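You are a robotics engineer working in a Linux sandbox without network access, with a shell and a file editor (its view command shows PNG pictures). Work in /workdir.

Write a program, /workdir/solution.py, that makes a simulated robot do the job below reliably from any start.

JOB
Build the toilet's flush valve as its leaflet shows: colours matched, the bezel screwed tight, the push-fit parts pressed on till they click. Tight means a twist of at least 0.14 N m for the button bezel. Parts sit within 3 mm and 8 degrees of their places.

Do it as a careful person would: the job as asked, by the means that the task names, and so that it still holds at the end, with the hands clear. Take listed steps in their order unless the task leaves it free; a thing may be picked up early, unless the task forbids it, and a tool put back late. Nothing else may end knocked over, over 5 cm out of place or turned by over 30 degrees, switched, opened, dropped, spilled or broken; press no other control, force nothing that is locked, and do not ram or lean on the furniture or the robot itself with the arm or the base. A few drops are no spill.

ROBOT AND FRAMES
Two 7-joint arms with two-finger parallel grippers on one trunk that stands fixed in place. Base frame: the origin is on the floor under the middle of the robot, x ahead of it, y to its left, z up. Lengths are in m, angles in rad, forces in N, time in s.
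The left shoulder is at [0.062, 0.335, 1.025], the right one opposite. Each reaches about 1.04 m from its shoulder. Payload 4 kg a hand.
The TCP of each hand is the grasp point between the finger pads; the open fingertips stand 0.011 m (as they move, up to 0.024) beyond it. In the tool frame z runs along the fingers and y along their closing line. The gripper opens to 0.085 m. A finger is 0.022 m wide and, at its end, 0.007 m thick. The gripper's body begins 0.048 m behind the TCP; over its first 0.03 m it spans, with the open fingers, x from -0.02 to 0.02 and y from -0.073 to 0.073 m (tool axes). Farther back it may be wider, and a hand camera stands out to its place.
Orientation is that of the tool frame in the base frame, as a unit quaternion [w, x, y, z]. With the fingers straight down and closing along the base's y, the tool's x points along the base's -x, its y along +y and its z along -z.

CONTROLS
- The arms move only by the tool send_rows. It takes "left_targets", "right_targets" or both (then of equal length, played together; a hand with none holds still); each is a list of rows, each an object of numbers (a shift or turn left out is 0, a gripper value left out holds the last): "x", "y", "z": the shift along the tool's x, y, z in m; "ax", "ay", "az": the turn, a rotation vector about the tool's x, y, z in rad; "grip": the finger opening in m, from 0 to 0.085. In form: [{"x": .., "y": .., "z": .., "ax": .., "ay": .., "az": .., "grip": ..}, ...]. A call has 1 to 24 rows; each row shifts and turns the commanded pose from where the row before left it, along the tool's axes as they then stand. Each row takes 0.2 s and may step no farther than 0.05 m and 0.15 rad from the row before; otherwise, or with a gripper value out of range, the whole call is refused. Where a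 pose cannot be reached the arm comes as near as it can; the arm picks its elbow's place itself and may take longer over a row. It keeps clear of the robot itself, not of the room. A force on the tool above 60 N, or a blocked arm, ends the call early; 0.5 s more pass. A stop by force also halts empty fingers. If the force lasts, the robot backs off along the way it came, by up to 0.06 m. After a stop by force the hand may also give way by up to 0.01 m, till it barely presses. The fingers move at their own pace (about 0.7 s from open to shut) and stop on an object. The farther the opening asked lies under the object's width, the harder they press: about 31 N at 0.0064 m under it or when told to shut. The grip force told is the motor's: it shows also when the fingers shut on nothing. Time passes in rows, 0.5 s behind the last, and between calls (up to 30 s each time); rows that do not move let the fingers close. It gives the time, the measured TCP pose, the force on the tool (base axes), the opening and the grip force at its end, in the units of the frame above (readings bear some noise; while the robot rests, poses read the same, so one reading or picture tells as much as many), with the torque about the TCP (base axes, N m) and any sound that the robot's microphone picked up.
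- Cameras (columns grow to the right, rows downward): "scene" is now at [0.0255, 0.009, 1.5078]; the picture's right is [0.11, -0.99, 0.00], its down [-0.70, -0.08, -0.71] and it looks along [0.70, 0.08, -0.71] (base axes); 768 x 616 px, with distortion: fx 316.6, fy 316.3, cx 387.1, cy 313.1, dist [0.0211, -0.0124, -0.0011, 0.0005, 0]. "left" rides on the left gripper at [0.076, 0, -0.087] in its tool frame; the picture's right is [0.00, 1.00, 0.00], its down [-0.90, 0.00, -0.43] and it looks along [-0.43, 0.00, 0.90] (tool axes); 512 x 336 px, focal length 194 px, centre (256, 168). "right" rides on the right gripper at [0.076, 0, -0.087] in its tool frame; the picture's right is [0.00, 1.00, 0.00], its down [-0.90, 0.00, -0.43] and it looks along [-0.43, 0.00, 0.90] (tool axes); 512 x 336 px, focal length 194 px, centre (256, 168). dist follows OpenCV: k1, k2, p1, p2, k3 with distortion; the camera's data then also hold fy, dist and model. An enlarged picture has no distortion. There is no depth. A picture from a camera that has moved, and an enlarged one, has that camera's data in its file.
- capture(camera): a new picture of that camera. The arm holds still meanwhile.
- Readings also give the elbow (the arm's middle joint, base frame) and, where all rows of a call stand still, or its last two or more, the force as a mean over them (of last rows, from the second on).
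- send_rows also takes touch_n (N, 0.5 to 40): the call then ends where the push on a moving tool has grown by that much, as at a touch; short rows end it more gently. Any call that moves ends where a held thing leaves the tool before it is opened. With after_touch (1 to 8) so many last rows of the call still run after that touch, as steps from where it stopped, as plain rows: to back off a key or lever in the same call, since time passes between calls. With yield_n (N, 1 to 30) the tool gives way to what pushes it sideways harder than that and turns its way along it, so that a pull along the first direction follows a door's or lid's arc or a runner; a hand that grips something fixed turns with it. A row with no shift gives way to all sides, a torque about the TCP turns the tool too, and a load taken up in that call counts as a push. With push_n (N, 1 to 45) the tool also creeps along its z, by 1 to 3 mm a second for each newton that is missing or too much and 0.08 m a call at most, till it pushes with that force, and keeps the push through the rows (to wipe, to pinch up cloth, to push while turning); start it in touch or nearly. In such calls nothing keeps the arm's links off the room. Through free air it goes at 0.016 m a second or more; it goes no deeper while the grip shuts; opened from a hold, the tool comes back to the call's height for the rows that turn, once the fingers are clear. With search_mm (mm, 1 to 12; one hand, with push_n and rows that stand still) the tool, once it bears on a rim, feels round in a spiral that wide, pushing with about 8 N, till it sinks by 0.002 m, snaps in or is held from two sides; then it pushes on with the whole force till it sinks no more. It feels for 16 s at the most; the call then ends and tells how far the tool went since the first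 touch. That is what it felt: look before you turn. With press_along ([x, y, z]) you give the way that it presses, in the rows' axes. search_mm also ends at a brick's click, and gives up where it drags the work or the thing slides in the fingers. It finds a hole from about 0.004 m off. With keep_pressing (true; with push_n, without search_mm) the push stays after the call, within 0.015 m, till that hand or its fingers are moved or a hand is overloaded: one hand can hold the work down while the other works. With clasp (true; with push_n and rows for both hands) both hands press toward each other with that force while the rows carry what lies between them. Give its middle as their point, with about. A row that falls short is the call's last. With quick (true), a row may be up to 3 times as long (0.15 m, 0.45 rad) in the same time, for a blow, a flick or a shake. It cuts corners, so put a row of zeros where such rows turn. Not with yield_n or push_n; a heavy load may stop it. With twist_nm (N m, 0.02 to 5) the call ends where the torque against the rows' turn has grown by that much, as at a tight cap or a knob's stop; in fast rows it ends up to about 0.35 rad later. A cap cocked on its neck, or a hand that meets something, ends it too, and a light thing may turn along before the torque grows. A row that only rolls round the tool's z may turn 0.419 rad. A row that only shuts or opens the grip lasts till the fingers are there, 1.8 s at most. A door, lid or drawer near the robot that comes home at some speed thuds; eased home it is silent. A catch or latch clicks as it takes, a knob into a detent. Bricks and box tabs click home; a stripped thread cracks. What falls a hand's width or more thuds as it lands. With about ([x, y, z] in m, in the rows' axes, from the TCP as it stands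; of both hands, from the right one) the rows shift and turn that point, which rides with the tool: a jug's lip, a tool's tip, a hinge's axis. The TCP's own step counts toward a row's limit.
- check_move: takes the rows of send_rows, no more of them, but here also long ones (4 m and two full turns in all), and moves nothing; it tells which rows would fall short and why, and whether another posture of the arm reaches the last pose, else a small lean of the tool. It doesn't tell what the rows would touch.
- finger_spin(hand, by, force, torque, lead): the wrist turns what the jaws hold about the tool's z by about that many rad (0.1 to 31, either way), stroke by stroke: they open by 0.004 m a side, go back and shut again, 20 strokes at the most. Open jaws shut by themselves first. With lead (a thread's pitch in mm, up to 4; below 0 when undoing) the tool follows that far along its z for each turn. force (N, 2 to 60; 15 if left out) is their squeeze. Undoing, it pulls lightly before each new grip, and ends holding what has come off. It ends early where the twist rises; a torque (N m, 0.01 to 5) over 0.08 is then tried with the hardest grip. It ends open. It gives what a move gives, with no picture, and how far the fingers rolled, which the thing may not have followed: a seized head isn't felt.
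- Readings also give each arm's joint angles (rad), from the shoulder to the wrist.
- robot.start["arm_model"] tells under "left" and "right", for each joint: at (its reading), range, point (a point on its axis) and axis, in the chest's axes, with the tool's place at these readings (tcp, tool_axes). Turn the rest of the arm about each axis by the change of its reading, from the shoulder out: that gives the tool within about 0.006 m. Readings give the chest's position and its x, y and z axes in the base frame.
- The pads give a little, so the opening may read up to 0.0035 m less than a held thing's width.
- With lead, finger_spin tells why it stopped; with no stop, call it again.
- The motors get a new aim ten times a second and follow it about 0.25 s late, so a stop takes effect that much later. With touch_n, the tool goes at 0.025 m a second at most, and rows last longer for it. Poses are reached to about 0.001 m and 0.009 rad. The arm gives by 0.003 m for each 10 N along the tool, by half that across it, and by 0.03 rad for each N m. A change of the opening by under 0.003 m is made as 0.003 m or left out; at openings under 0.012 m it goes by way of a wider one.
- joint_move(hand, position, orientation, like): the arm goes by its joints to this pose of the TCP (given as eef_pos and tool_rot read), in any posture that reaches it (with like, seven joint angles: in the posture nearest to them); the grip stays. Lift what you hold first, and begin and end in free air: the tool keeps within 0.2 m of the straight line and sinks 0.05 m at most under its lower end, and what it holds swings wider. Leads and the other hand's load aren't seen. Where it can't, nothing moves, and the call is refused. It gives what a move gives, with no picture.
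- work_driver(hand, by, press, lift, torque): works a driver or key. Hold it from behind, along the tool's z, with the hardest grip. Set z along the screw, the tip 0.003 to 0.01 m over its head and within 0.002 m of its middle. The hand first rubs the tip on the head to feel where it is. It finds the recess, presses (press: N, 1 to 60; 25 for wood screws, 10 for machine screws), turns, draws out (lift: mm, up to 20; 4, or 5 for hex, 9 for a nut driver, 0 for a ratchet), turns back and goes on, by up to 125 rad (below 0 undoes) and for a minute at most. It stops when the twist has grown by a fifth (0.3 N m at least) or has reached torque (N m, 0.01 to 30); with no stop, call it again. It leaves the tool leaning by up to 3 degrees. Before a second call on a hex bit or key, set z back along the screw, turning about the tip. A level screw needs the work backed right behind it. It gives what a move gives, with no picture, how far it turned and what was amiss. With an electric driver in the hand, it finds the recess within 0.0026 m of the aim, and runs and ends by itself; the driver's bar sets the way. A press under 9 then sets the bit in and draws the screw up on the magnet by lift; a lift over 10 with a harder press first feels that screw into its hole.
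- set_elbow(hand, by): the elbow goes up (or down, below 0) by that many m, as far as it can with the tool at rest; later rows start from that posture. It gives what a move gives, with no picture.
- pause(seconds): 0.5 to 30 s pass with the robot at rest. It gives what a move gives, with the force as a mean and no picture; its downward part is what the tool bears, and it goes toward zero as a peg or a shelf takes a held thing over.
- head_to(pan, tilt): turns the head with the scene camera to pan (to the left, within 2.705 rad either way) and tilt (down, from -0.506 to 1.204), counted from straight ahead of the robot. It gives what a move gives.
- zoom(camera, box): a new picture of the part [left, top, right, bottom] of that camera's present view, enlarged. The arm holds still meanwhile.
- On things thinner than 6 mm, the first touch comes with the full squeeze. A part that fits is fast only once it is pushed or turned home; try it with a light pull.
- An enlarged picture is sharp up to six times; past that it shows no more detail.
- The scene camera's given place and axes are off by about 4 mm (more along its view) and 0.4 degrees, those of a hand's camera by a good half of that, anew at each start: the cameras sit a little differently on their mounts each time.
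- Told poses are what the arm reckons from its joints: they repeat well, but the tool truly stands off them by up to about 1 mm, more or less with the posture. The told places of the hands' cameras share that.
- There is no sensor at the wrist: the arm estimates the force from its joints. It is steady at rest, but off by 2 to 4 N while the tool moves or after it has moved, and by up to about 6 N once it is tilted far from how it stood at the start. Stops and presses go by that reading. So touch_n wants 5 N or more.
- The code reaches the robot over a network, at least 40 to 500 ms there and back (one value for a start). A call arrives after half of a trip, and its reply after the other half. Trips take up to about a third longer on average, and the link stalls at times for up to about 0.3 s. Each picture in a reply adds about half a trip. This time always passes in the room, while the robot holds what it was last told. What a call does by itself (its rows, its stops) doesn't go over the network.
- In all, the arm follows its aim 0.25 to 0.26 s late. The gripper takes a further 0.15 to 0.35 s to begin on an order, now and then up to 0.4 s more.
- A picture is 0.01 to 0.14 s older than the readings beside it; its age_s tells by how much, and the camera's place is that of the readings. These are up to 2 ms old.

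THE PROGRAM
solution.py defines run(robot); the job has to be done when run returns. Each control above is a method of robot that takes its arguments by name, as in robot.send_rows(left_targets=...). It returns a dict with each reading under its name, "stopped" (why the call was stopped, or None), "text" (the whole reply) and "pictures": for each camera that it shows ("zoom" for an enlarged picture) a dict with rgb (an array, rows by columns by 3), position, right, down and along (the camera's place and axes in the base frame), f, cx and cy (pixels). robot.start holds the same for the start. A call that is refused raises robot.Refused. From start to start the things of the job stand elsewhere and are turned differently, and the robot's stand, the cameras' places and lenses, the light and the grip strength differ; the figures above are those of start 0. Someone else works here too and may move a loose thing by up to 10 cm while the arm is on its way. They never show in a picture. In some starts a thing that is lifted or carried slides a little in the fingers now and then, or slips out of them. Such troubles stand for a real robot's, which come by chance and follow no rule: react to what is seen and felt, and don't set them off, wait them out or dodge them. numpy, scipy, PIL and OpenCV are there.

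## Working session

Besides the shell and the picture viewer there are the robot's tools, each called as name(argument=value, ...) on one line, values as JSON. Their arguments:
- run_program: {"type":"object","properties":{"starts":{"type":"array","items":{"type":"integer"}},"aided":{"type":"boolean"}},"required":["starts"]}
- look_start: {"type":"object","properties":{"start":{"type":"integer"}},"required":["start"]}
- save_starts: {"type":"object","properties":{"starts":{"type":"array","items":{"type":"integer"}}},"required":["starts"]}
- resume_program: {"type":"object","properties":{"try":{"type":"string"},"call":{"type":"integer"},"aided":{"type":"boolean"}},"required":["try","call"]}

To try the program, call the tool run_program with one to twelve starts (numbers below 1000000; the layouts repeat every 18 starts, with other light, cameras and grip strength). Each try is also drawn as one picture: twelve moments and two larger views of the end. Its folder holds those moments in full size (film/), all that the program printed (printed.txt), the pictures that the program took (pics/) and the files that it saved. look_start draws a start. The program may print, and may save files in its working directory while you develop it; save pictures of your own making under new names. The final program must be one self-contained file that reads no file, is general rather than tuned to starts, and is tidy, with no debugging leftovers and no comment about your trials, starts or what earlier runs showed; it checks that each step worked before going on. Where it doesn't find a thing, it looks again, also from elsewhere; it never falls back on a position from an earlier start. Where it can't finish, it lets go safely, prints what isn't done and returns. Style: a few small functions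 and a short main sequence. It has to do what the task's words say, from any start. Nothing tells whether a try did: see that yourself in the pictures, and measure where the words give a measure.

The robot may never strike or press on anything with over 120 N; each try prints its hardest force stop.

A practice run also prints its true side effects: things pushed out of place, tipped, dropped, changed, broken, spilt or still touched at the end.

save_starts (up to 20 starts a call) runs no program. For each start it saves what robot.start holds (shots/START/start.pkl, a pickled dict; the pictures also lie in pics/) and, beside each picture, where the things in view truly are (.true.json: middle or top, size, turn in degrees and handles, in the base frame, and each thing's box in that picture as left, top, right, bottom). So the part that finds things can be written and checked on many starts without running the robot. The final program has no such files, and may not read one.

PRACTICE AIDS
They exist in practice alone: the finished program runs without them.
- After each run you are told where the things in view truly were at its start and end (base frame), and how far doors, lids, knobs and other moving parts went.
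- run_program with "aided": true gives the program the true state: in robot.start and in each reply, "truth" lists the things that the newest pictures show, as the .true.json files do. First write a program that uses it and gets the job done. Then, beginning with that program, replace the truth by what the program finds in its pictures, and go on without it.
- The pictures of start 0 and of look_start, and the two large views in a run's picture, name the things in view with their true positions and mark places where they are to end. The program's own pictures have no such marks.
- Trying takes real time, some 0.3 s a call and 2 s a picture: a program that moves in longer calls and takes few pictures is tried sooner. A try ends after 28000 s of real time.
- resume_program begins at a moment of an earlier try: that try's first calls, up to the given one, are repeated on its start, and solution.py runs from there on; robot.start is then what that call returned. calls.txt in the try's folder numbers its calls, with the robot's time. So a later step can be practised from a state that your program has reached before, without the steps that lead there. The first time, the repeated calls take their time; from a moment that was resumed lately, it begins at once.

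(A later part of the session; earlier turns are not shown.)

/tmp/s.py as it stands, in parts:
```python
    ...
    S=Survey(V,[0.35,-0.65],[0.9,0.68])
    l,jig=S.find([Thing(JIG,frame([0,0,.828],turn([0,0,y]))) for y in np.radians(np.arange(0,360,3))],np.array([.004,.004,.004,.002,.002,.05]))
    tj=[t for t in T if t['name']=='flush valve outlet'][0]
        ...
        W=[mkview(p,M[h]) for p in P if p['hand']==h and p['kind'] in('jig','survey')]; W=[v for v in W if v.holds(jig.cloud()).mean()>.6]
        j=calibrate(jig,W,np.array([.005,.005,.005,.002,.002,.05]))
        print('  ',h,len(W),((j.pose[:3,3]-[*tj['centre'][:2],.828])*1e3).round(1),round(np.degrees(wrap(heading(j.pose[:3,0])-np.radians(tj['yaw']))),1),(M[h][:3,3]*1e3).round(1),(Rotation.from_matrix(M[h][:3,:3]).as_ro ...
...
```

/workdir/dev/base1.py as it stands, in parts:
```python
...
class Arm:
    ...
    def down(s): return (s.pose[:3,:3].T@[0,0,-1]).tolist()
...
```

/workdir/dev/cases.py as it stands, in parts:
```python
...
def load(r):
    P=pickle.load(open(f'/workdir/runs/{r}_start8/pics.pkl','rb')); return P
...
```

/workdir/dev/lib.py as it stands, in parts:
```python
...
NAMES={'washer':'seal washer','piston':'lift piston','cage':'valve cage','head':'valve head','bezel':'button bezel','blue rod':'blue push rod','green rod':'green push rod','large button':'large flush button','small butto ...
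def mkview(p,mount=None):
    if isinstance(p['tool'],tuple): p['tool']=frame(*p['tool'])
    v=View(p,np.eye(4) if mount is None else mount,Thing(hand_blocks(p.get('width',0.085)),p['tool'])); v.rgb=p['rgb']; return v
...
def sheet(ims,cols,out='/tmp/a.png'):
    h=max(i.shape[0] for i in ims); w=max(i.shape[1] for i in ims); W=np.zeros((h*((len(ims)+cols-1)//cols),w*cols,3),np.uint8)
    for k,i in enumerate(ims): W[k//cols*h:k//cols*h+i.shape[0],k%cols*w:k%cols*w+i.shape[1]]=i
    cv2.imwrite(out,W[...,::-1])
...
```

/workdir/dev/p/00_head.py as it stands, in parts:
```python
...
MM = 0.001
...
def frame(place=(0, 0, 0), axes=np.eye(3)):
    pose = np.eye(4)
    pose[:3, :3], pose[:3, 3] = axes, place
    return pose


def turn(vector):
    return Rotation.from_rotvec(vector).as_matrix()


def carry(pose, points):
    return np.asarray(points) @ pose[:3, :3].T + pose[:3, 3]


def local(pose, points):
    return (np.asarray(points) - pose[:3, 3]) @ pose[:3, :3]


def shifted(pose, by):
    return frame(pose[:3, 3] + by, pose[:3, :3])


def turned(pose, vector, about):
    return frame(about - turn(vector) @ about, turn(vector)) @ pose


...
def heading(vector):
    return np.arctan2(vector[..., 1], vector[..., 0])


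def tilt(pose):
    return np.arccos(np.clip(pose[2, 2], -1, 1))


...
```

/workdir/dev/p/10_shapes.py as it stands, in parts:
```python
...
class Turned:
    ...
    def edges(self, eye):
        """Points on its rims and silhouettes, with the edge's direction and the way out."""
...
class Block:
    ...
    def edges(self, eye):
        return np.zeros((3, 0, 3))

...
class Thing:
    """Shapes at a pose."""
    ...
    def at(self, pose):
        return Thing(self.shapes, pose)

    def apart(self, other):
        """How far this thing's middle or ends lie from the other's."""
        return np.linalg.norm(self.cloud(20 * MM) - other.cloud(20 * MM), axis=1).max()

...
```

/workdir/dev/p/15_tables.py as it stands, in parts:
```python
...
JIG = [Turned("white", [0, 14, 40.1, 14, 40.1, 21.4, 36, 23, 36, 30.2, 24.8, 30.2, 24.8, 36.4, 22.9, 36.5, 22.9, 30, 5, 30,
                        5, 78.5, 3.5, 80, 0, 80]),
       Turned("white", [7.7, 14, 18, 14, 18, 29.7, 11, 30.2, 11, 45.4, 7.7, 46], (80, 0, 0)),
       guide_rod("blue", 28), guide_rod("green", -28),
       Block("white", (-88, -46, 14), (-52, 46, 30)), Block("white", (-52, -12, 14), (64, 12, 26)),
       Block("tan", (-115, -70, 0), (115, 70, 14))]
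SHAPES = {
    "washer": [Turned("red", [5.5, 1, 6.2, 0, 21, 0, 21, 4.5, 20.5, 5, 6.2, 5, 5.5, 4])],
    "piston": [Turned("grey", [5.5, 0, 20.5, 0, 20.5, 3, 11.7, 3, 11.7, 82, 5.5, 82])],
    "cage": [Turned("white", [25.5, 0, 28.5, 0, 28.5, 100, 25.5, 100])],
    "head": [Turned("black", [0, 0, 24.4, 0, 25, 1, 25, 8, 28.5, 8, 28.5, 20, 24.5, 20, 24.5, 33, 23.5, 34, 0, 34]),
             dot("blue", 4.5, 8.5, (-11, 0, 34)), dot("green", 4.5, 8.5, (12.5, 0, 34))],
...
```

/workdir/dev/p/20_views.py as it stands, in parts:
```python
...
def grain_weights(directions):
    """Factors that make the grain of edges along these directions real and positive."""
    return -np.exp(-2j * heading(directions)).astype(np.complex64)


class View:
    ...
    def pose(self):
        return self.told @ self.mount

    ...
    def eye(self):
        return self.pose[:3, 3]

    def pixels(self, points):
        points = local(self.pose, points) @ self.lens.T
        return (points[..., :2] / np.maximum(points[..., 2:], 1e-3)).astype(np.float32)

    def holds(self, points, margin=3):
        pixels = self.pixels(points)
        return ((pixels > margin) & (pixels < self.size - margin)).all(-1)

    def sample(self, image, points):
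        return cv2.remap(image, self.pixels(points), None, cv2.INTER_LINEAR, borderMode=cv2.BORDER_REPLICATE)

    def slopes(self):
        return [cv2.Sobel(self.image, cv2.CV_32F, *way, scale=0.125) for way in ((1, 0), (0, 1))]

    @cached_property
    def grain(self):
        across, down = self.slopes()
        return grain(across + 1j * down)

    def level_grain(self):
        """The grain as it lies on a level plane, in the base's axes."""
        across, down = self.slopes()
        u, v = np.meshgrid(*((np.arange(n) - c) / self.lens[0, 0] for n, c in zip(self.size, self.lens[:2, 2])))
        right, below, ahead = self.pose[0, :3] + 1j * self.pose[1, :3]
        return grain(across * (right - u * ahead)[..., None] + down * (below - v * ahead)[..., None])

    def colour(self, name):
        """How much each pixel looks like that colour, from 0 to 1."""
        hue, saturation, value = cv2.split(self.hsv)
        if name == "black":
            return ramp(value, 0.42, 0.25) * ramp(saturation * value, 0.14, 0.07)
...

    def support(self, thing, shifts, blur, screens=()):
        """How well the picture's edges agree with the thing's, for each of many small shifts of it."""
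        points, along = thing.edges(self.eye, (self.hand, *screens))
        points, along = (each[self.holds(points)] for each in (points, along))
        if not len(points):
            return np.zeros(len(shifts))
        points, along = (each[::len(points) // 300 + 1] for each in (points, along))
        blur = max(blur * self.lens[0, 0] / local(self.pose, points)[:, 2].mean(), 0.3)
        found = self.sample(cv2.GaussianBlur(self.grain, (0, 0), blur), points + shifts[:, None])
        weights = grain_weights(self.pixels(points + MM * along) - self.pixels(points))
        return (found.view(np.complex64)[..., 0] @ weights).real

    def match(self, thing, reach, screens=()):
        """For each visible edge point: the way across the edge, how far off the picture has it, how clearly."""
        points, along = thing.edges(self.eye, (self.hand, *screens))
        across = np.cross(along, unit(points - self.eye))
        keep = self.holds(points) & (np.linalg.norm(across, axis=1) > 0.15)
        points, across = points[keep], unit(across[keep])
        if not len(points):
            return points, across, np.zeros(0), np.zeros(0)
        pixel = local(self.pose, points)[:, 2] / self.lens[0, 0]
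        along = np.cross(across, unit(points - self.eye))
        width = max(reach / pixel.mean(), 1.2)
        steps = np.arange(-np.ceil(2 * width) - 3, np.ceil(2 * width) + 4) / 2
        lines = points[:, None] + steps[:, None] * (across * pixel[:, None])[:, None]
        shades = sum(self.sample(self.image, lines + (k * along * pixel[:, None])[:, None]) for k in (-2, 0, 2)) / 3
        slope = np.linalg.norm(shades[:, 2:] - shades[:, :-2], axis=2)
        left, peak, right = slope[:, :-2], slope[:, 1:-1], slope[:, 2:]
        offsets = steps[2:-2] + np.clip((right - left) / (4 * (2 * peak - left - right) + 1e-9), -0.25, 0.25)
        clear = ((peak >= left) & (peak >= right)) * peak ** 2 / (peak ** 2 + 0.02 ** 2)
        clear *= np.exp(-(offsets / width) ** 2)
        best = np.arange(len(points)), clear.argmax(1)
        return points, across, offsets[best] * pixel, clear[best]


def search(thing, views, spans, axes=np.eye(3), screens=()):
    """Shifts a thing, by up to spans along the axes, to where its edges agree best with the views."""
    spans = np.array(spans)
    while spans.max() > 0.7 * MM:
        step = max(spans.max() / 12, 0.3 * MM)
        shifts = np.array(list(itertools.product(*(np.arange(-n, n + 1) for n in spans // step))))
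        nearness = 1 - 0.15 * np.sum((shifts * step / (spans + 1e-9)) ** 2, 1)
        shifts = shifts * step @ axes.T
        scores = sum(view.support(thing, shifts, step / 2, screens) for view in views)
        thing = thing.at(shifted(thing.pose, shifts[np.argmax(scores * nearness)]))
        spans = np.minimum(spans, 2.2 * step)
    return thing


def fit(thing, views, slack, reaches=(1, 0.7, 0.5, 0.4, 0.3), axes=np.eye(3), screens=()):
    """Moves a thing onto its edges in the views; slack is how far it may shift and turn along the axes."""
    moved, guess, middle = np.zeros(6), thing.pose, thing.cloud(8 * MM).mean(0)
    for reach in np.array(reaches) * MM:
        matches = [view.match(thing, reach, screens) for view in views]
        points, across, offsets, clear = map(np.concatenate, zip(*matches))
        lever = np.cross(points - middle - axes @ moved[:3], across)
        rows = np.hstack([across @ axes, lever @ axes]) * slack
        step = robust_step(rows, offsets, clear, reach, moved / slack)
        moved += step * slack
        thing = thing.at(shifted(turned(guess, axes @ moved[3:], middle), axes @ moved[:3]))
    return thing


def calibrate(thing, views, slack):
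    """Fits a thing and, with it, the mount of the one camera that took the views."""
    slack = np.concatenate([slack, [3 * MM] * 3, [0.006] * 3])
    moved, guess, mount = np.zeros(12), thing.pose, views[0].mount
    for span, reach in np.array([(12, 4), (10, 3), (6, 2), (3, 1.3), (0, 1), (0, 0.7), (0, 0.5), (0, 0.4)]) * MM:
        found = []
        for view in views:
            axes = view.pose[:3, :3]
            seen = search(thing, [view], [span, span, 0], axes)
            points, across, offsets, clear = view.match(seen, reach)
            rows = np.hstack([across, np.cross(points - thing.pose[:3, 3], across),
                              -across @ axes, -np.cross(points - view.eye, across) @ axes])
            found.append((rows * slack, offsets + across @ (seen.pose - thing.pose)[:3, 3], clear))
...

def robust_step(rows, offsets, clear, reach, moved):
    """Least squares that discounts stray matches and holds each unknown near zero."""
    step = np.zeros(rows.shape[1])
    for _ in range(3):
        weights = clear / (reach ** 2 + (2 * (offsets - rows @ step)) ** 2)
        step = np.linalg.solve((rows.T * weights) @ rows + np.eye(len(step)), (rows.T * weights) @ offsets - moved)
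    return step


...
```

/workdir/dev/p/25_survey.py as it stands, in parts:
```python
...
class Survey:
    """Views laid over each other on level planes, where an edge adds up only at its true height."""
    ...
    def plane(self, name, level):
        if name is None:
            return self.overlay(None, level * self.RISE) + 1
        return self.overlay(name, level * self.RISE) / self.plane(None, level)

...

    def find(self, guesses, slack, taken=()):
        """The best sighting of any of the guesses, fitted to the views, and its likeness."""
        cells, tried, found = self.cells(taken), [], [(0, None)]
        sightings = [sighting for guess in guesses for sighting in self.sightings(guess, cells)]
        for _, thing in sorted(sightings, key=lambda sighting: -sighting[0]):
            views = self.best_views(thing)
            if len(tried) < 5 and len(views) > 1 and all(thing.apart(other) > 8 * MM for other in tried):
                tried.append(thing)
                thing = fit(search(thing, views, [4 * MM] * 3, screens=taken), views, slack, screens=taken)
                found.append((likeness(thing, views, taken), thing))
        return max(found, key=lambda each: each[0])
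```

View /tmp/a.png

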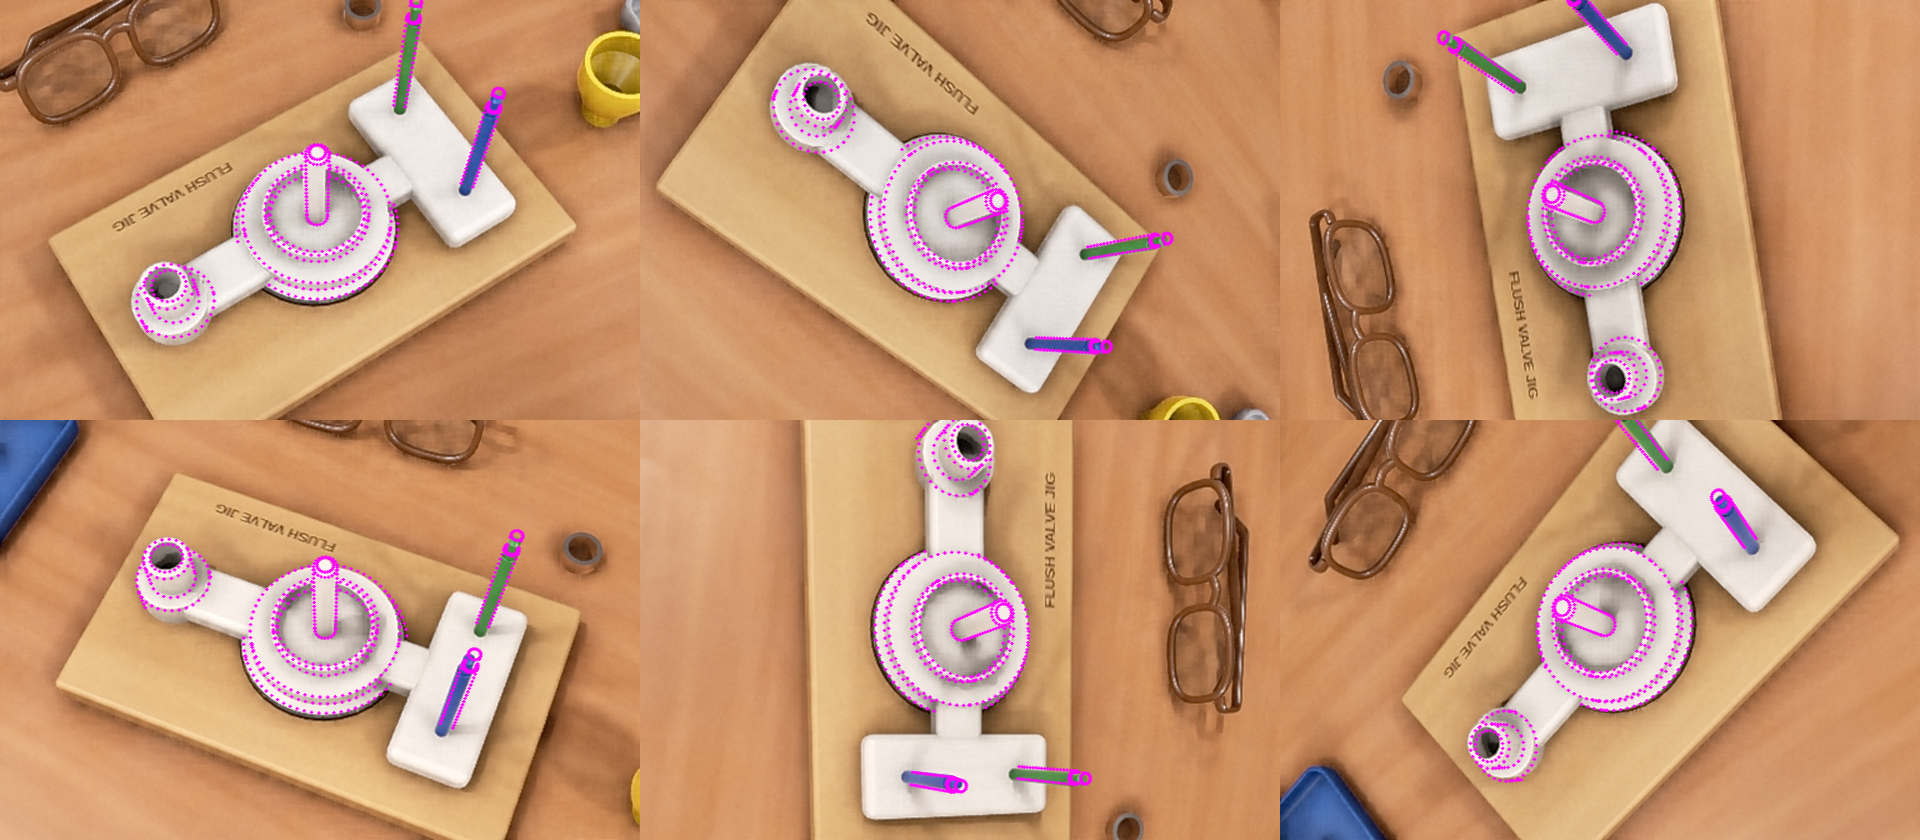

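```bash
cd /workdir; python3 - <<'E'
s=open('dev/p/20_views.py').read()
a=s.index('    def support('); b=s.index('    def match(')
s=s[:a]+'''    def support(self, thing, moves, axes, blur, screens):
        """How well the picture's edges agree with the thing's, for each of many small moves of it."""
        points, along = thing.edges(self.eye, (self.hand, *screens))
        keep = np.flatnonzero(self.holds(points))
        if not len(keep):
            return np.zeros(len(moves))
        points, along = (each[keep[::len(keep) // 250 + 1]] for each in (points, along))
        blur = max(blur * self.lens[0, 0] / local(self.pose, points)[:, 2].mean(), 0.3)
        moved = (points - thing.middle) @ turn(-moves[:, 3:] @ axes.T) + (thing.middle + moves[:, :3] @ axes.T)[:, None]
        found = self.sample(cv2.GaussianBlur(self.grain, (0, 0), blur), moved).view(np.complex64)[..., 0]
        return (found @ grain_weights(self.pixels(points + MM * along) - self.pixels(points))).real

'''+s[b:]
a=s.index('def search('); b=s.index('def robust_step')
s=s[:a]+'''def search(thing, views, spans, axes=np.eye(3), screens=()):
    """Tries shifts (mm) and turns (degrees) of a thing up to spans; keeps the one that agrees best."""
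    cloud = thing.cloud(8 * MM) - thing.middle
    scale = np.array([1, 1, 1, *(np.linalg.norm(np.cross(cloud, axis), axis=1).max() for axis in axes.T)])
    spans = np.array(spans) * MM_AND_DEGREES * scale + 1e-9
    while spans.max() > 0.7 * MM:
        step = max(spans.max() / 12, 0.3 * MM)
        while np.prod(2 * (spans // step) + 1) > 2500:
            step *= 1.1
        moves = step * np.array(list(itertools.product(*(np.arange(-n, n + 1) for n in spans // step))))
        scores = sum(view.support(thing, moves / scale, axes, step / 2, screens) for view in views)
        best = np.argmax(scores * (1 - 0.1 * np.sum((moves / spans) ** 2, 1)))
        thing, spans = thing.moved(moves[best] / scale, axes), np.minimum(spans, min(2.2 * step, 0.6 * spans.max()))
    return thing


def locate(guess, views, spans, axes=np.eye(3), screens=()):
    """Searches a thing in the views, then fits it to its edges by least squares."""
    thing = guess = search(guess, views, spans, axes, screens)
    moved, slack = np.zeros(6), np.array(spans) * MM_AND_DEGREES / 3 + 1e-6
    for reach in np.array([1, 0.7, 0.5, 0.4, 0.3]) * MM:
        points, across, offsets, clear = map(np.concatenate, zip(*(v.match(thing, reach, screens) for v in views)))
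        rows = np.hstack([across @ axes, np.cross(points - thing.middle, across) @ axes])
        moved += slack * robust_step(rows * slack, offsets, clear, reach, moved / slack)
        thing = guess.moved(moved, axes)
    return thing


def calibrate(guess, views):
    """Fits a standing thing and, with it, the mount of the one camera that took the views."""
    slack = np.tile(MM_AND_DEGREES, 2) * [5, 5, 5, 0.05, 0.05, 3, 3, 3, 3, 0.35, 0.35, 0.35]
    moved, thing = np.zeros(12), guess
    for span, reach in (12, 2), (6, 1.3), (0, 1), (0, 0.7), (0, 0.5), (0, 0.4):
        found = []
        for view in views:
            seen, axes = search(thing, [view], [span, span, 0, 0, 0, span / 2]), view.pose[:3, :3]
            points, across, offsets, clear = view.match(seen, reach * MM)
            offsets += np.sum(across * (points - carry(thing.pose, local(seen.pose, points))), 1)
            rows = np.hstack([across, np.cross(points - thing.middle, across),
                              -across @ axes, -np.cross(points - view.eye, across) @ axes])
            found.append((rows * slack, offsets, clear))
        moved += slack * robust_step(*map(np.concatenate, zip(*found)), reach * MM, moved / slack)
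        thing, views[0].mount[:] = guess.moved(moved[:6], np.eye(3)), frame(moved[6:9], turn(moved[9:]))
    return thing


'''+s[b:]
open('dev/p/20_views.py','w').write(s)
s=open('dev/p/10_shapes.py').read()
s=s.replace('''    def apart(''','''    @cached_property
    def middle(self):
        cloud = self.cloud(8 * MM)
        return cloud.mean(0)

    def moved(self, move, axes):
        return self.at(shifted(turned(self.pose, axes @ move[3:], self.middle), axes @ move[:3]))

    def apart(''').replace('''        cloud = self.cloud(8 * MM)
        return cloud.mean(0)''','''        return self.cloud(8 * MM).mean(0)''')
open('dev/p/10_shapes.py','w').write(s)
s=open('dev/p/00_head.py').read()
s=s.replace("UP = ","MM_AND_DEGREES = np.repeat([MM, np.pi / 180], 3)\nUP = ")
open('dev/p/00_head.py','w').write(s)
s=open('dev/p/25_survey.py').read()
s=s.replace("def find(self, guesses, slack, taken=())","def find(self, guesses, spans, taken=())").replace("fit(search(thing, views, [4 * MM] * 3, screens=taken), views, slack, screens=taken)","locate(thing, views, spans, screens=taken)")
open('dev/p/25_survey.py','w').write(s)
s=open('/tmp/s.py').read()
s=s.replace("np.array([.004,.004,.004,.002,.002,.05])","[4,4,4,0,0,4]").replace(",np.array([.005,.005,.005,.002,.002,.05])","")
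open('/tmp/s.py','w').write(s)
E
export OMP_NUM_THREADS=1; time python3 /tmp/s.py 020_start{0,5,15} 021_start{24,30,34,35}
```

```text
020_start0 jig 0.4 [-0.2 -1.5  1.9] 0.8 6.5
   left 8 [-1.8  0.3 -2. ] 0.5 [-1.6 -1.4  4.5] [-4.7 -2.1  1.3] [42, 61, 51, 11, 27, 67, 65, 67]
   right 5 [-1.  -0.9 -0. ] 0.5 [ 3.3 -0.9  5.7] [-2.3  1.3 -0.3] [49, 40, 66, 69, 70]
020_start5 jig 0.14 [-3.5  0.9 -1.3] -0.2 6.8
   left 5 [ 0.1 -0.5 -0.5] -0.3 [ 3.2  0.5 -5. ] [ 0.7  1.7 -1. ] [68, 75, 78, 71, 78]
   right 7 [-0.2  1.6 -0.7] -0.3 [ 2.  -1.2 -0.9] [ 4.9 -6.3 -0.2] [49, 63, 22, 57, 64, 66, 66]
020_start15 jig 0.59 [-4.1 -2.2 -2.6] 0.1 6.0
   left 7 [ 0.1  1.  -0.1] -0.3 [-2.6 -3.8 -2.9] [ 0.4 -3.8  4.7] [60, 68, 71, 74, 75, 75, 71]
   right 5 [-0.   1.2 -1.3] -0.4 [-0.2 -0.2 -2.4] [-3.3  0.8  0.4] [75, 75, 77, 77, 77]
021_start24 jig 0.75 [-0.1  1.9  1.2] 0.1 6.2
   left 9 [-1.  -0.1 -0.3] 0.0 [0.7 1.  2.1] [1.2 3.4 1. ] [79, 79, 76, 38, 69, 77, 77, 78, 79]
   right 5 [-0.6 -0.1 -0. ] 0.1 [-1.6 -3.1 -0.6] [ 3.3  3.2 -5.5] [65, 68, 77, 77, 77]
021_start30 jig 0.56 [-1.8  2.1  2.7] 1.1 5.4
   left 4 [ 0.9  0.7 -1.1] 0.5 [ 1.6  0.1 -2.2] [ 3.3 -6.1 -2.3] [73, 74, 75, 73]
   right 5 [ 0.   1.6 -0.5] 0.4 [ 0.3 -0.4 -0.1] [2.4 3.2 0.8] [27, 67, 65, 72, 71]
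021_start34 jig 0.51 [ 1.8  2.5 -2.3] -0.1 6.1
   left 5 [-0.4  0.2 -2.3] 0.4 [1.2 1.1 0.9] [-4.3  4.  -3.2] [63, 56, 73, 74, 72]
   right 7 [-1.   0.  -0.5] 0.2 [-0.3  0.7  4.9] [ 6.4 -0.2  2.4] [80, 78, 59, 80, 81, 80, 81]
021_start35 jig 0.11 [ 0.7 -3.4 -0.9] -0.5 5.4
   left 7 [-1.  -0.3 -0.1] -0.4 [ 1.7 -0.3 -4.6] [2.7 3.  1. ] [65, 63, 72, 71, 76, 77, 76]
   right 5 [-0.9 -2.  -0.2] -0.4 [-0.4  1.8 -1.5] [-0.3 -1.  -3.1] [76, 63, 37, 77, 77]
real	0m59.493s
user	1m2.391s
sys	0m3.995s
```

```bash
cd /workdir; cat > dev/p/27_find.py <<'E'


def resting(shapes, axes, floor):
    thing = Thing(shapes, frame(axes=axes))
    return thing.at(shifted(thing.pose, UP * (floor - thing.cloud().min(0)[2]) - thing.middle * [1, 1, 0]))


def find_part(survey, name, floor, taken):
    """Looks for a part upright first, then on its side or upside down. Gives its likeness and the part."""
    shapes, best = SHAPES[name], (0, None)
    spins = np.radians(np.arange(0, 360, 15 if name == "head" else 360))
    headings = np.radians(np.arange(0, 360, 10))
    upright = [(spin, 0, rise) for spin in spins for rise in (1, 4, 8, 13, 18)]
    lying = [(way, 90, rise) for way in headings for rise in (2, 8)]
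    askew = [(0, 180, 2), (0, 180, 8)] + [(way, lean, 2) for way in headings for lean in (60, 75, 105, 120)]
    for poses, spans in (upright, [0, 0, 10 * (name == "head")]), (lying, [9, 9, 9]), (askew, [9, 9, 9]):
        guesses = [resting(shapes, turn(UP * way) @ turn([0, np.radians(lean), 0]), floor + rise * MM)
                   for way, lean, rise in poses]
        best = max(best, survey.find(guesses, [3, 3, 4, *spans], taken), key=lambda each: each[0])
        if best[0] > SURE:
            break
    return best
E
cat >> dev/p/15_tables.py <<'E'
SURE = 0.5
E
cat > /tmp/f.py <<'E'
exec(open('/workdir/dev/lib.py').read())
np.set_printoptions(suppress=True,linewidth=150)
ORDER=['cage','head','bezel','tube','piston','blue float','green float','funnel','washer','large button','small button','blue rod','green rod','stop','stop']
for d in sys.argv[1:]:
    P,T=pickle.load(open(f'runs/{d}/pics.pkl','rb')); M,J=pickle.load(open(f'runs/{d}/mount.pkl','rb'))
    V=[mkview(p,M[p['hand']]) for p in P if p['kind']=='survey']; t0=time.time()
    S=Survey(V,[0.38,-0.62],[0.86,0.64]); taken=[Thing(JIG,J)]; out=[]
    for k in ORDER:
        t1=time.time(); l,th=find_part(S,k,J[2,3],taken)
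        if th is None: out.append(k+' NONE'); continue
        c=th.cloud(); c=local(th.pose,c); c=carry(th.pose,[0,0,(c[:,2].max()+c[:,2].min())/2])
        t=min([t for t in T if t['name']==NAMES[k]],key=lambda t:np.linalg.norm(c-t['centre'])); e=np.linalg.norm(c-t['centre'])*1e3
        out.append(f"{k} {l:.2f} e{e:.0f}"+(f" tilt{np.degrees(tilt(th.pose)):.0f}/{t['tilt']}" if t['tilt'] or tilt(th.pose)>.1 else '')+(f" t{time.time()-t1:.0f}" if time.time()-t1>1.5 else '')+(' BAD' if e>5 else ''))
        if l>.25: taken.append(th)
    print(d,round(time.time()-t0),' | '.join(out))
    pickle.dump([t.pose for t in taken],open(f'runs/{d}/found.pkl','wb'))
E
export OMP_NUM_THREADS=1; time python3 /tmp/f.py 020_start{0,5,15} 021_start{24,30,34,35}
```

```text
020_start0 33 cage 0.41 e804 tilt92/90 t10 BAD | head 0.54 e2 t3 | bezel 0.55 e3 | tube 0.53 e3 | piston 0.62 e2 | blue float 0.62 e2 | green float 0.56 e2 | funnel 0.59 e2 | washer 0.55 e2 | large button 0.60 e851 tilt111/0 t5 BAD | small button 0.44 e666 tilt102/0 t5 BAD | blue rod 0.67 e1 | green rod 0.69 e1 tilt123/118 t4 | stop 0.66 e1 | stop 0.51 e3
020_start5 22 cage 0.70 e1 | head 0.67 e0 t3 | bezel 0.71 e2 | tube 0.65 e2 | piston 0.81 e1 | blue float 0.58 e1 | green float 0.60 e2 | funnel 0.62 e2 | washer 0.81 e1 | large button 0.62 e3 | small button 0.57 e3 | blue rod 0.63 e1 tilt83/84 t4 | green rod 0.60 e2 | stop 0.46 e204 t3 BAD | stop 0.45 e3 t3
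020_start15 13 cage 0.67 e2 | head 0.72 e1 t3 | bezel 0.65 e1 | tube 0.61 e3 | piston 0.71 e1 | blue float 0.71 e2 | green float 0.71 e0 | funnel 0.78 e1 | washer 0.65 e4 | large button 0.71 e1 | small button 0.69 e2 | blue rod 0.76 e1 | green rod 0.77 e1 | stop 0.75 e2 | stop 0.75 e1
021_start24 24 cage 0.47 e874 tilt90/0 t10 BAD | head 0.75 e0 t2 | bezel 0.71 e1 | tube 0.68 e3 tilt91/90 t3 | piston 0.77 e1 | blue float 0.69 e1 | green float 0.71 e1 | funnel 0.78 e1 | washer 0.73 e3 | large button 0.69 e1 | small button 0.72 e1 | blue rod 0.75 e1 | green rod 0.72 e1 | stop 0.77 e1 | stop 0.65 e0
021_start30 12 cage 0.62 e3 | head 0.69 e1 t3 | bezel 0.62 e1 | tube 0.60 e2 | piston 0.74 e1 | blue float 0.65 e2 | green float 0.63 e2 | funnel 0.71 e2 | washer 0.62 e2 | large button 0.69 e3 | small button 0.67 e2 | blue rod 0.65 e3 | green rod 0.67 e2 | stop 0.69 e3 | stop 0.61 e4
021_start34 13 cage 0.57 e2 | head 0.61 e2 t3 | bezel 0.60 e4 | tube 0.57 e3 | piston 0.72 e2 | blue float 0.76 e1 | green float 0.76 e2 | funnel 0.81 e1 | washer 0.59 e1 | large button 0.76 e1 | small button 0.72 e1 | blue rod 0.76 e4 | green rod 0.79 e1 | stop 0.73 e2 | stop 0.73 e2
021_start35 18 cage 0.64 e3 tilt90/90 t5 | head 0.69 e2 t3 | bezel 0.68 e1 | tube 0.61 e3 | piston 0.72 e2 | blue float 0.62 e3 | green float 0.64 e4 | funnel 0.67 e3 | washer 0.72 e2 | large button 0.63 e4 | small button 0.64 e4 | blue rod 0.64 e3 | green rod 0.65 e3 | stop 0.67 e3 | stop 0.64 e4
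real	2m15.824s
user	2m28.207s
sys	0m3.264s
```

```bash
cd /workdir; cat > /tmp/v.py <<'E'
exec(open('/workdir/dev/lib.py').read())
ims=[]
for d in sys.argv[1:]:
    P,T=pickle.load(open(f'runs/{d}/pics.pkl','rb')); M,J=pickle.load(open(f'runs/{d}/mount.pkl','rb'))
    V=[mkview(p,M[p['hand']]) for p in P if p['kind']=='survey']
    S=Survey(V,[0.33,-0.66],[0.93,0.66]); z=.84
    grid=np.array([[0, S.CELL, S.low[0]], [S.CELL, 0, S.low[1]], [0, 0, z], [0, 0, 1]])
    W=lambda v,im: cv2.warpPerspective(im.astype(np.float32), v.lens @ np.linalg.inv(v.pose)[:3] @ grid, S.shape[::-1],flags=cv2.INTER_LINEAR | cv2.WARP_INVERSE_MAP)
    n=sum(W(v,np.ones(v.rgb.shape)) for v in V); im=(sum(W(v,v.rgb) for v in V)/(n+1e-6)).astype(np.uint8)
    im=np.ascontiguousarray(im[::-1,::-1]); px=lambda p:(int(S.shape[1]-(p[1]-S.low[1])/S.CELL),int(S.shape[0]-(p[0]-S.low[0])/S.CELL))
    for t in T: cv2.putText(im,t['name'].split()[-1],px(t['centre']),0,0.35,(0,0,0),1,cv2.LINE_AA)
    for p in pickle.load(open(f'runs/{d}/found.pkl','rb')): cv2.circle(im,px(p[:3,3]),3,(255,0,255),1)
    E=np.max([np.abs(S.plane('edges',l)) for l in range(276,312)],0).reshape(S.shape)[::-1,::-1]
    ims+=[im,cv2.cvtColor((np.clip(E,0,1)*255).astype(np.uint8),cv2.COLOR_GRAY2RGB)]
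sheet(ims,2)
E
python3 /tmp/v.py 020_start0 021_start24 020_start5
```

```text
(no output)
```

View /tmp/a.png

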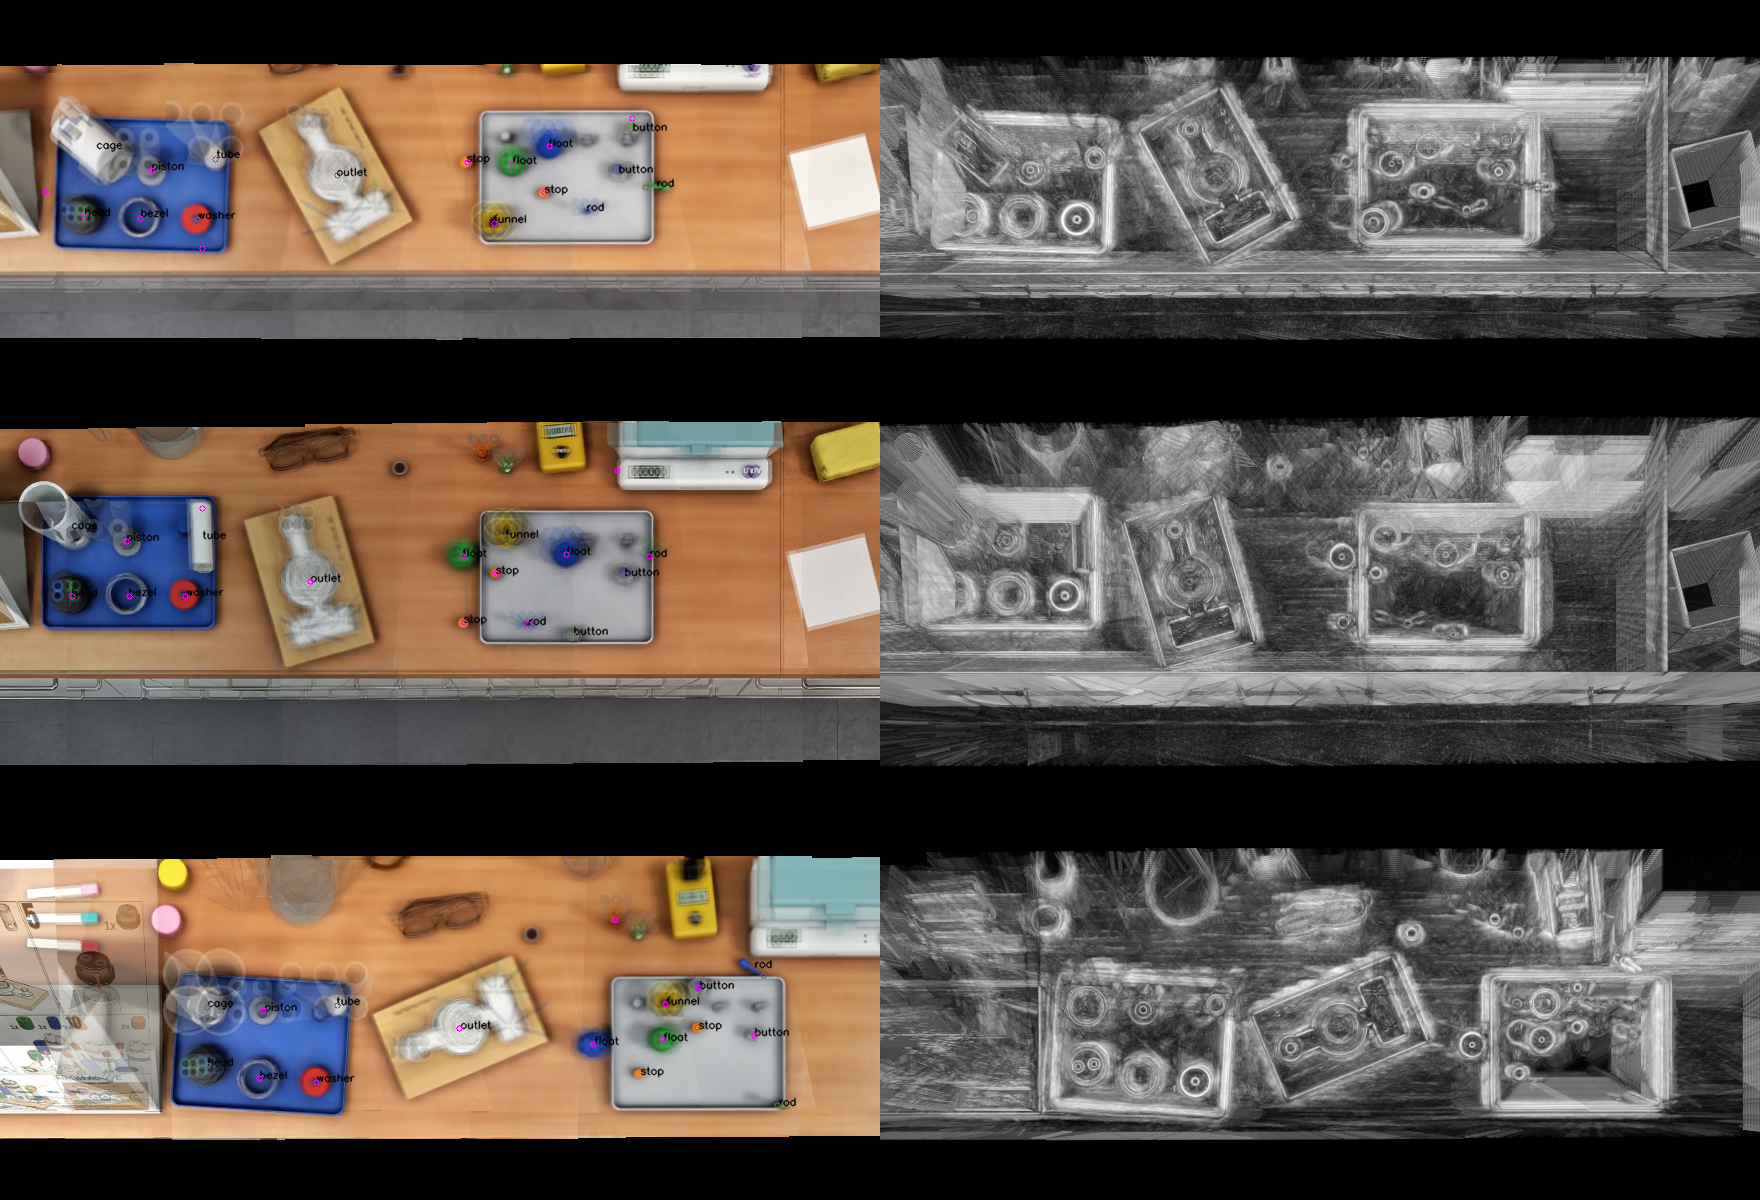

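```bash
cd /workdir; cat > /tmp/k.py <<'E'
exec(open('/workdir/dev/lib.py').read())
np.set_printoptions(suppress=True,linewidth=170,precision=2)
for i in range(0,18):
    s=pickle.load(open(f'shots/{i}/start.pkl','rb')); o=[]
    for side,sg in(('left',1),('right',-1)):
        w,x,y,z=s[side+'_tool_rot']; R=Rotation.from_quat([x,y,z,w]); p=np.array(s[side+'_eef_pos'])
        W=p-0.3095*R.as_matrix()[:,2]-[.062,.335*sg,1.025]; far=np.linalg.norm(W)
        sl=np.arccos(W[2]/far)+np.arccos((far**2+.3143**2-.4208**2)/(2*far*.3143))
        j=(Rotation.from_euler('ZY',[heading(W),sl]).inv()*R*Rotation.from_rotvec([0,0,np.pi])).as_euler('ZYZ')*[sg,1,sg]
        o.append(f"{p} {j} {np.array(s[side+'_joint angles'][4:])}")
    print(i,*o,s['chest position'])
print(list(s))
E
python3 /tmp/k.py; grep -n "def \|GRIP\|^[A-Z]*=" dev/exp1.py | head -30; sed -n 1,30p dev/exp1.py | cut -c1-260
```

```text
0 [0.36 0.1  1.15] [0.   1.63 2.48] [0.04 1.64 2.46] [ 0.42 -0.2   1.09] [-0.    1.44  2.77] [0.34 1.5  2.43] [0.0002, 0.0001, 1.0248]
1 [0.45 0.1  1.12] [-0.    1.59  2.59] [0.13 1.59 2.49] [ 0.45 -0.3   1.08] [0.   1.42 3.05] [0.58 1.6  2.48] [0.0001, 0.0, 1.0248]
2 [0.37 0.06 1.13] [0.   1.58 2.41] [0.   1.58 2.43] [ 0.39 -0.24  1.16] [-0.    1.64  2.85] [0.14 1.64 2.72] [0.0002, 0.0, 1.0249]
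3 [0.45 0.09 1.09] [0.   1.5  2.58] [0.15 1.5  2.47] [ 0.45 -0.31  1.12] [0.   1.52 3.07] [0.58 1.7  2.48] [-0.0001, 0.0, 1.0247]
4 [0.44 0.13 1.13] [0.   1.6  2.65] [0.18 1.61 2.5 ] [ 0.45 -0.3   1.09] [-0.    1.44  3.06] [0.58 1.62 2.48] [0.0003, -0.0002, 1.0248]
5 [0.37 0.06 1.17] [-0.    1.73  2.42] [0.01 1.73 2.43] [ 0.46 -0.4   1.08] [-0.    1.41 -2.99] [-0.32  1.47 -2.62] [-0.0001, 0.0, 1.0247]
6 [0.35 0.14 1.17] [0.   1.69 2.54] [0.   1.7  2.55] [ 0.44 -0.14  1.14] [0.   1.62 2.67] [0.17 1.63 2.53] [-0.0, -0.0001, 1.0248]
7 [0.35 0.13 1.17] [0.   1.7  2.52] [0.   1.7  2.54] [ 0.4  -0.24  1.13] [-0.    1.54  2.85] [0.33 1.6  2.5 ] [-0.0, 0.0001, 1.0248]
8 [0.35 0.13 1.18] [0.   1.72 2.52] [0.02 1.72 2.52] [ 0.43 -0.17  1.13] [-0.    1.59  2.72] [0.14 1.6  2.59] [0.0001, -0.0, 1.0248]
9 [0.46 0.06 1.16] [0.   1.75 2.53] [0.09 1.75 2.48] [ 0.36 -0.29  1.17] [-0.    1.67  2.98] [0.39 1.77 2.47] [-0.0, 0.0001, 1.0248]
10 [0.44 0.12 1.14] [0.   1.63 2.63] [0.17 1.64 2.5 ] [ 0.4  -0.23  1.13] [0.   1.56 2.84] [0.37 1.63 2.45] [0.0001, -0.0, 1.0248]
11 [0.44 0.14 1.13] [0.   1.59 2.66] [0.2  1.6  2.49] [ 0.4  -0.23  1.16] [-0.    1.64  2.85] [0.14 1.65 2.71] [0.0001, -0.0, 1.0247]
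12 [0.46 0.01 1.17] [0.   1.85 2.46] [0.   1.85 2.47] [ 0.43 -0.43  1.13] [-0.    1.57 -2.9 ] [-0.21  1.59 -2.64] [-0.0, 0.0, 1.0248]
13 [0.35 0.13 1.16] [0.   1.64 2.53] [0.01 1.64 2.53] [ 0.44 -0.15  1.13] [-0.    1.58  2.67] [0.18 1.6  2.52] [0.0001, 0.0, 1.0247]
14 [0.46 0.02 1.17] [-0.    1.83  2.48] [0.01 1.83 2.48] [ 0.49 -0.5   1.09] [ 0.    1.5  -2.78] [-0.34  1.56 -2.46] [0.0002, -0.0, 1.0246]
15 [0.42 0.19 1.12] [0.   1.56 2.75] [0.14 1.56 2.62] [ 0.4  -0.22  1.12] [-0.    1.54  2.82] [0.38 1.61 2.42] [0.0, 0.0001, 1.0248]
16 [0.46 0.03 1.18] [0.   1.89 2.49] [0.07 1.89 2.46] [ 0.4  -0.42  1.16] [-0.    1.65 -2.89] [-0.29  1.71 -2.5 ] [0.0, 0.0001, 1.0247]
17 [0.44 0.14 1.13] [0.   1.59 2.66] [0.17 1.6  2.52] [ 0.37 -0.28  1.17] [0.   1.67 2.95] [0.38 1.76 2.48] [0.0001, 0.0001, 1.0249]
['stopped', 'text', 'time_s', 'left_eef_pos', 'left_tool_rot', 'left_ft_force', 'left_wrist_torque', 'left_width', 'left_grasp_force', 'left_joint angles', 'left_elbow', 'right_eef_pos', 'right_tool_rot', 'right_ft_force', 'right_wrist_torque', 'right_width', 'right_grasp_force', 'right_joint angles', 'right_elbow', 'chest position', 'chest axes', 'head pan, tilt', 'pictures', 'arm_model']
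1:OUT=[]
2:def T_(n): return TR[n]
3:def base(n):
5:def show(n):
7:def settle(A,hold,target,tol=0.00035):
13:def pick(A,n,dia,low,yaw,lean,safe=1.03):
23:def side(O,A,hold,n,h,half):
27:def place(A,hold,n,dia,S,engage,yaw,lean,push=0,O=None,h=0.03,half=0.04,drop=0.0):
43:def spin_rows(A,axis_pt,angle,step=0.14):
47:def st():
OUT=[]
def T_(n): return TR[n]
def base(n):
    t=TR[n]; return np.array([t['centre'][0],t['centre'][1],t['foot_top_z'][0]])
def show(n):
    t=TR[n]; print('   truth',n,t['centre'],t['yaw'],t['tilt'],t['foot_top_z'])
def settle(A,hold,target,tol=0.00035):
    for i in range(5):
        e=target-(A.pose@hold)[:3,3]; e[2]=0
        if np.linalg.norm(e)<tol: break
        d=A.pose[:3,:3].T@e*0.8; A.send([dict(x=d[0],y=d[1],z=d[2])])
    print('   settle',i,(e*1000).round(2))
def pick(A,n,dia,low,yaw,lean,safe=1.03):
    B=base(n); R=aim(yaw,lean); g=low+0.008*np.cos(lean)+0.011*abs(np.sin(lean))
    G=frame(B+[0,0,g]-R[:,2]*(tip(dia)-0.008),R)
    A.go(frame([*A.pose[:2,3],max(safe,A.pose[2,3])],A.pose[:3,:3])); A.grip(min(0.085,dia+0.012))
    A.go(frame([*G[:2,3],safe],R)); A.go(up(G,0.03)); A.go(G,step=0.01,touch_n=8); 
    hold=np.linalg.inv(G)@frame(B); settle(A,hold,B)
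    A.grip(max(0,dia-0.008)); A.say('grip '+n)
    hold=np.linalg.inv(A.pose)@frame(B)
    A.go(up(A.pose,0.03),step=0.01); A.go(frame([*G[:2,3],safe+g],R))
    return hold
def side(O,A,hold,n,h,half):
    P=(A.pose@hold)[:3,3]+[0,0,h/2]; sg=1 if O.side=='right' else -1
    O.go(look_pose(P,sg*1.35,2.0,0.24)); O.rest()
    p=O.zoom(P,half); p.update(name=n,kind='side',part=A.pose@hold); OUT.append(p)
def place(A,hold,n,dia,S,engage,yaw,lean,push=0,O=None,h=0.03,half=0.04,drop=0.0):
    R=aim(yaw,lean); G=frame(S-R@hold[:3,3],R)
    A.go(frame([*G[:2,3],max(A.pose[2,3],G[2,3]+engage+0.03)],R))
    A.go(up(G,engage+0.02)); A.rest()
```

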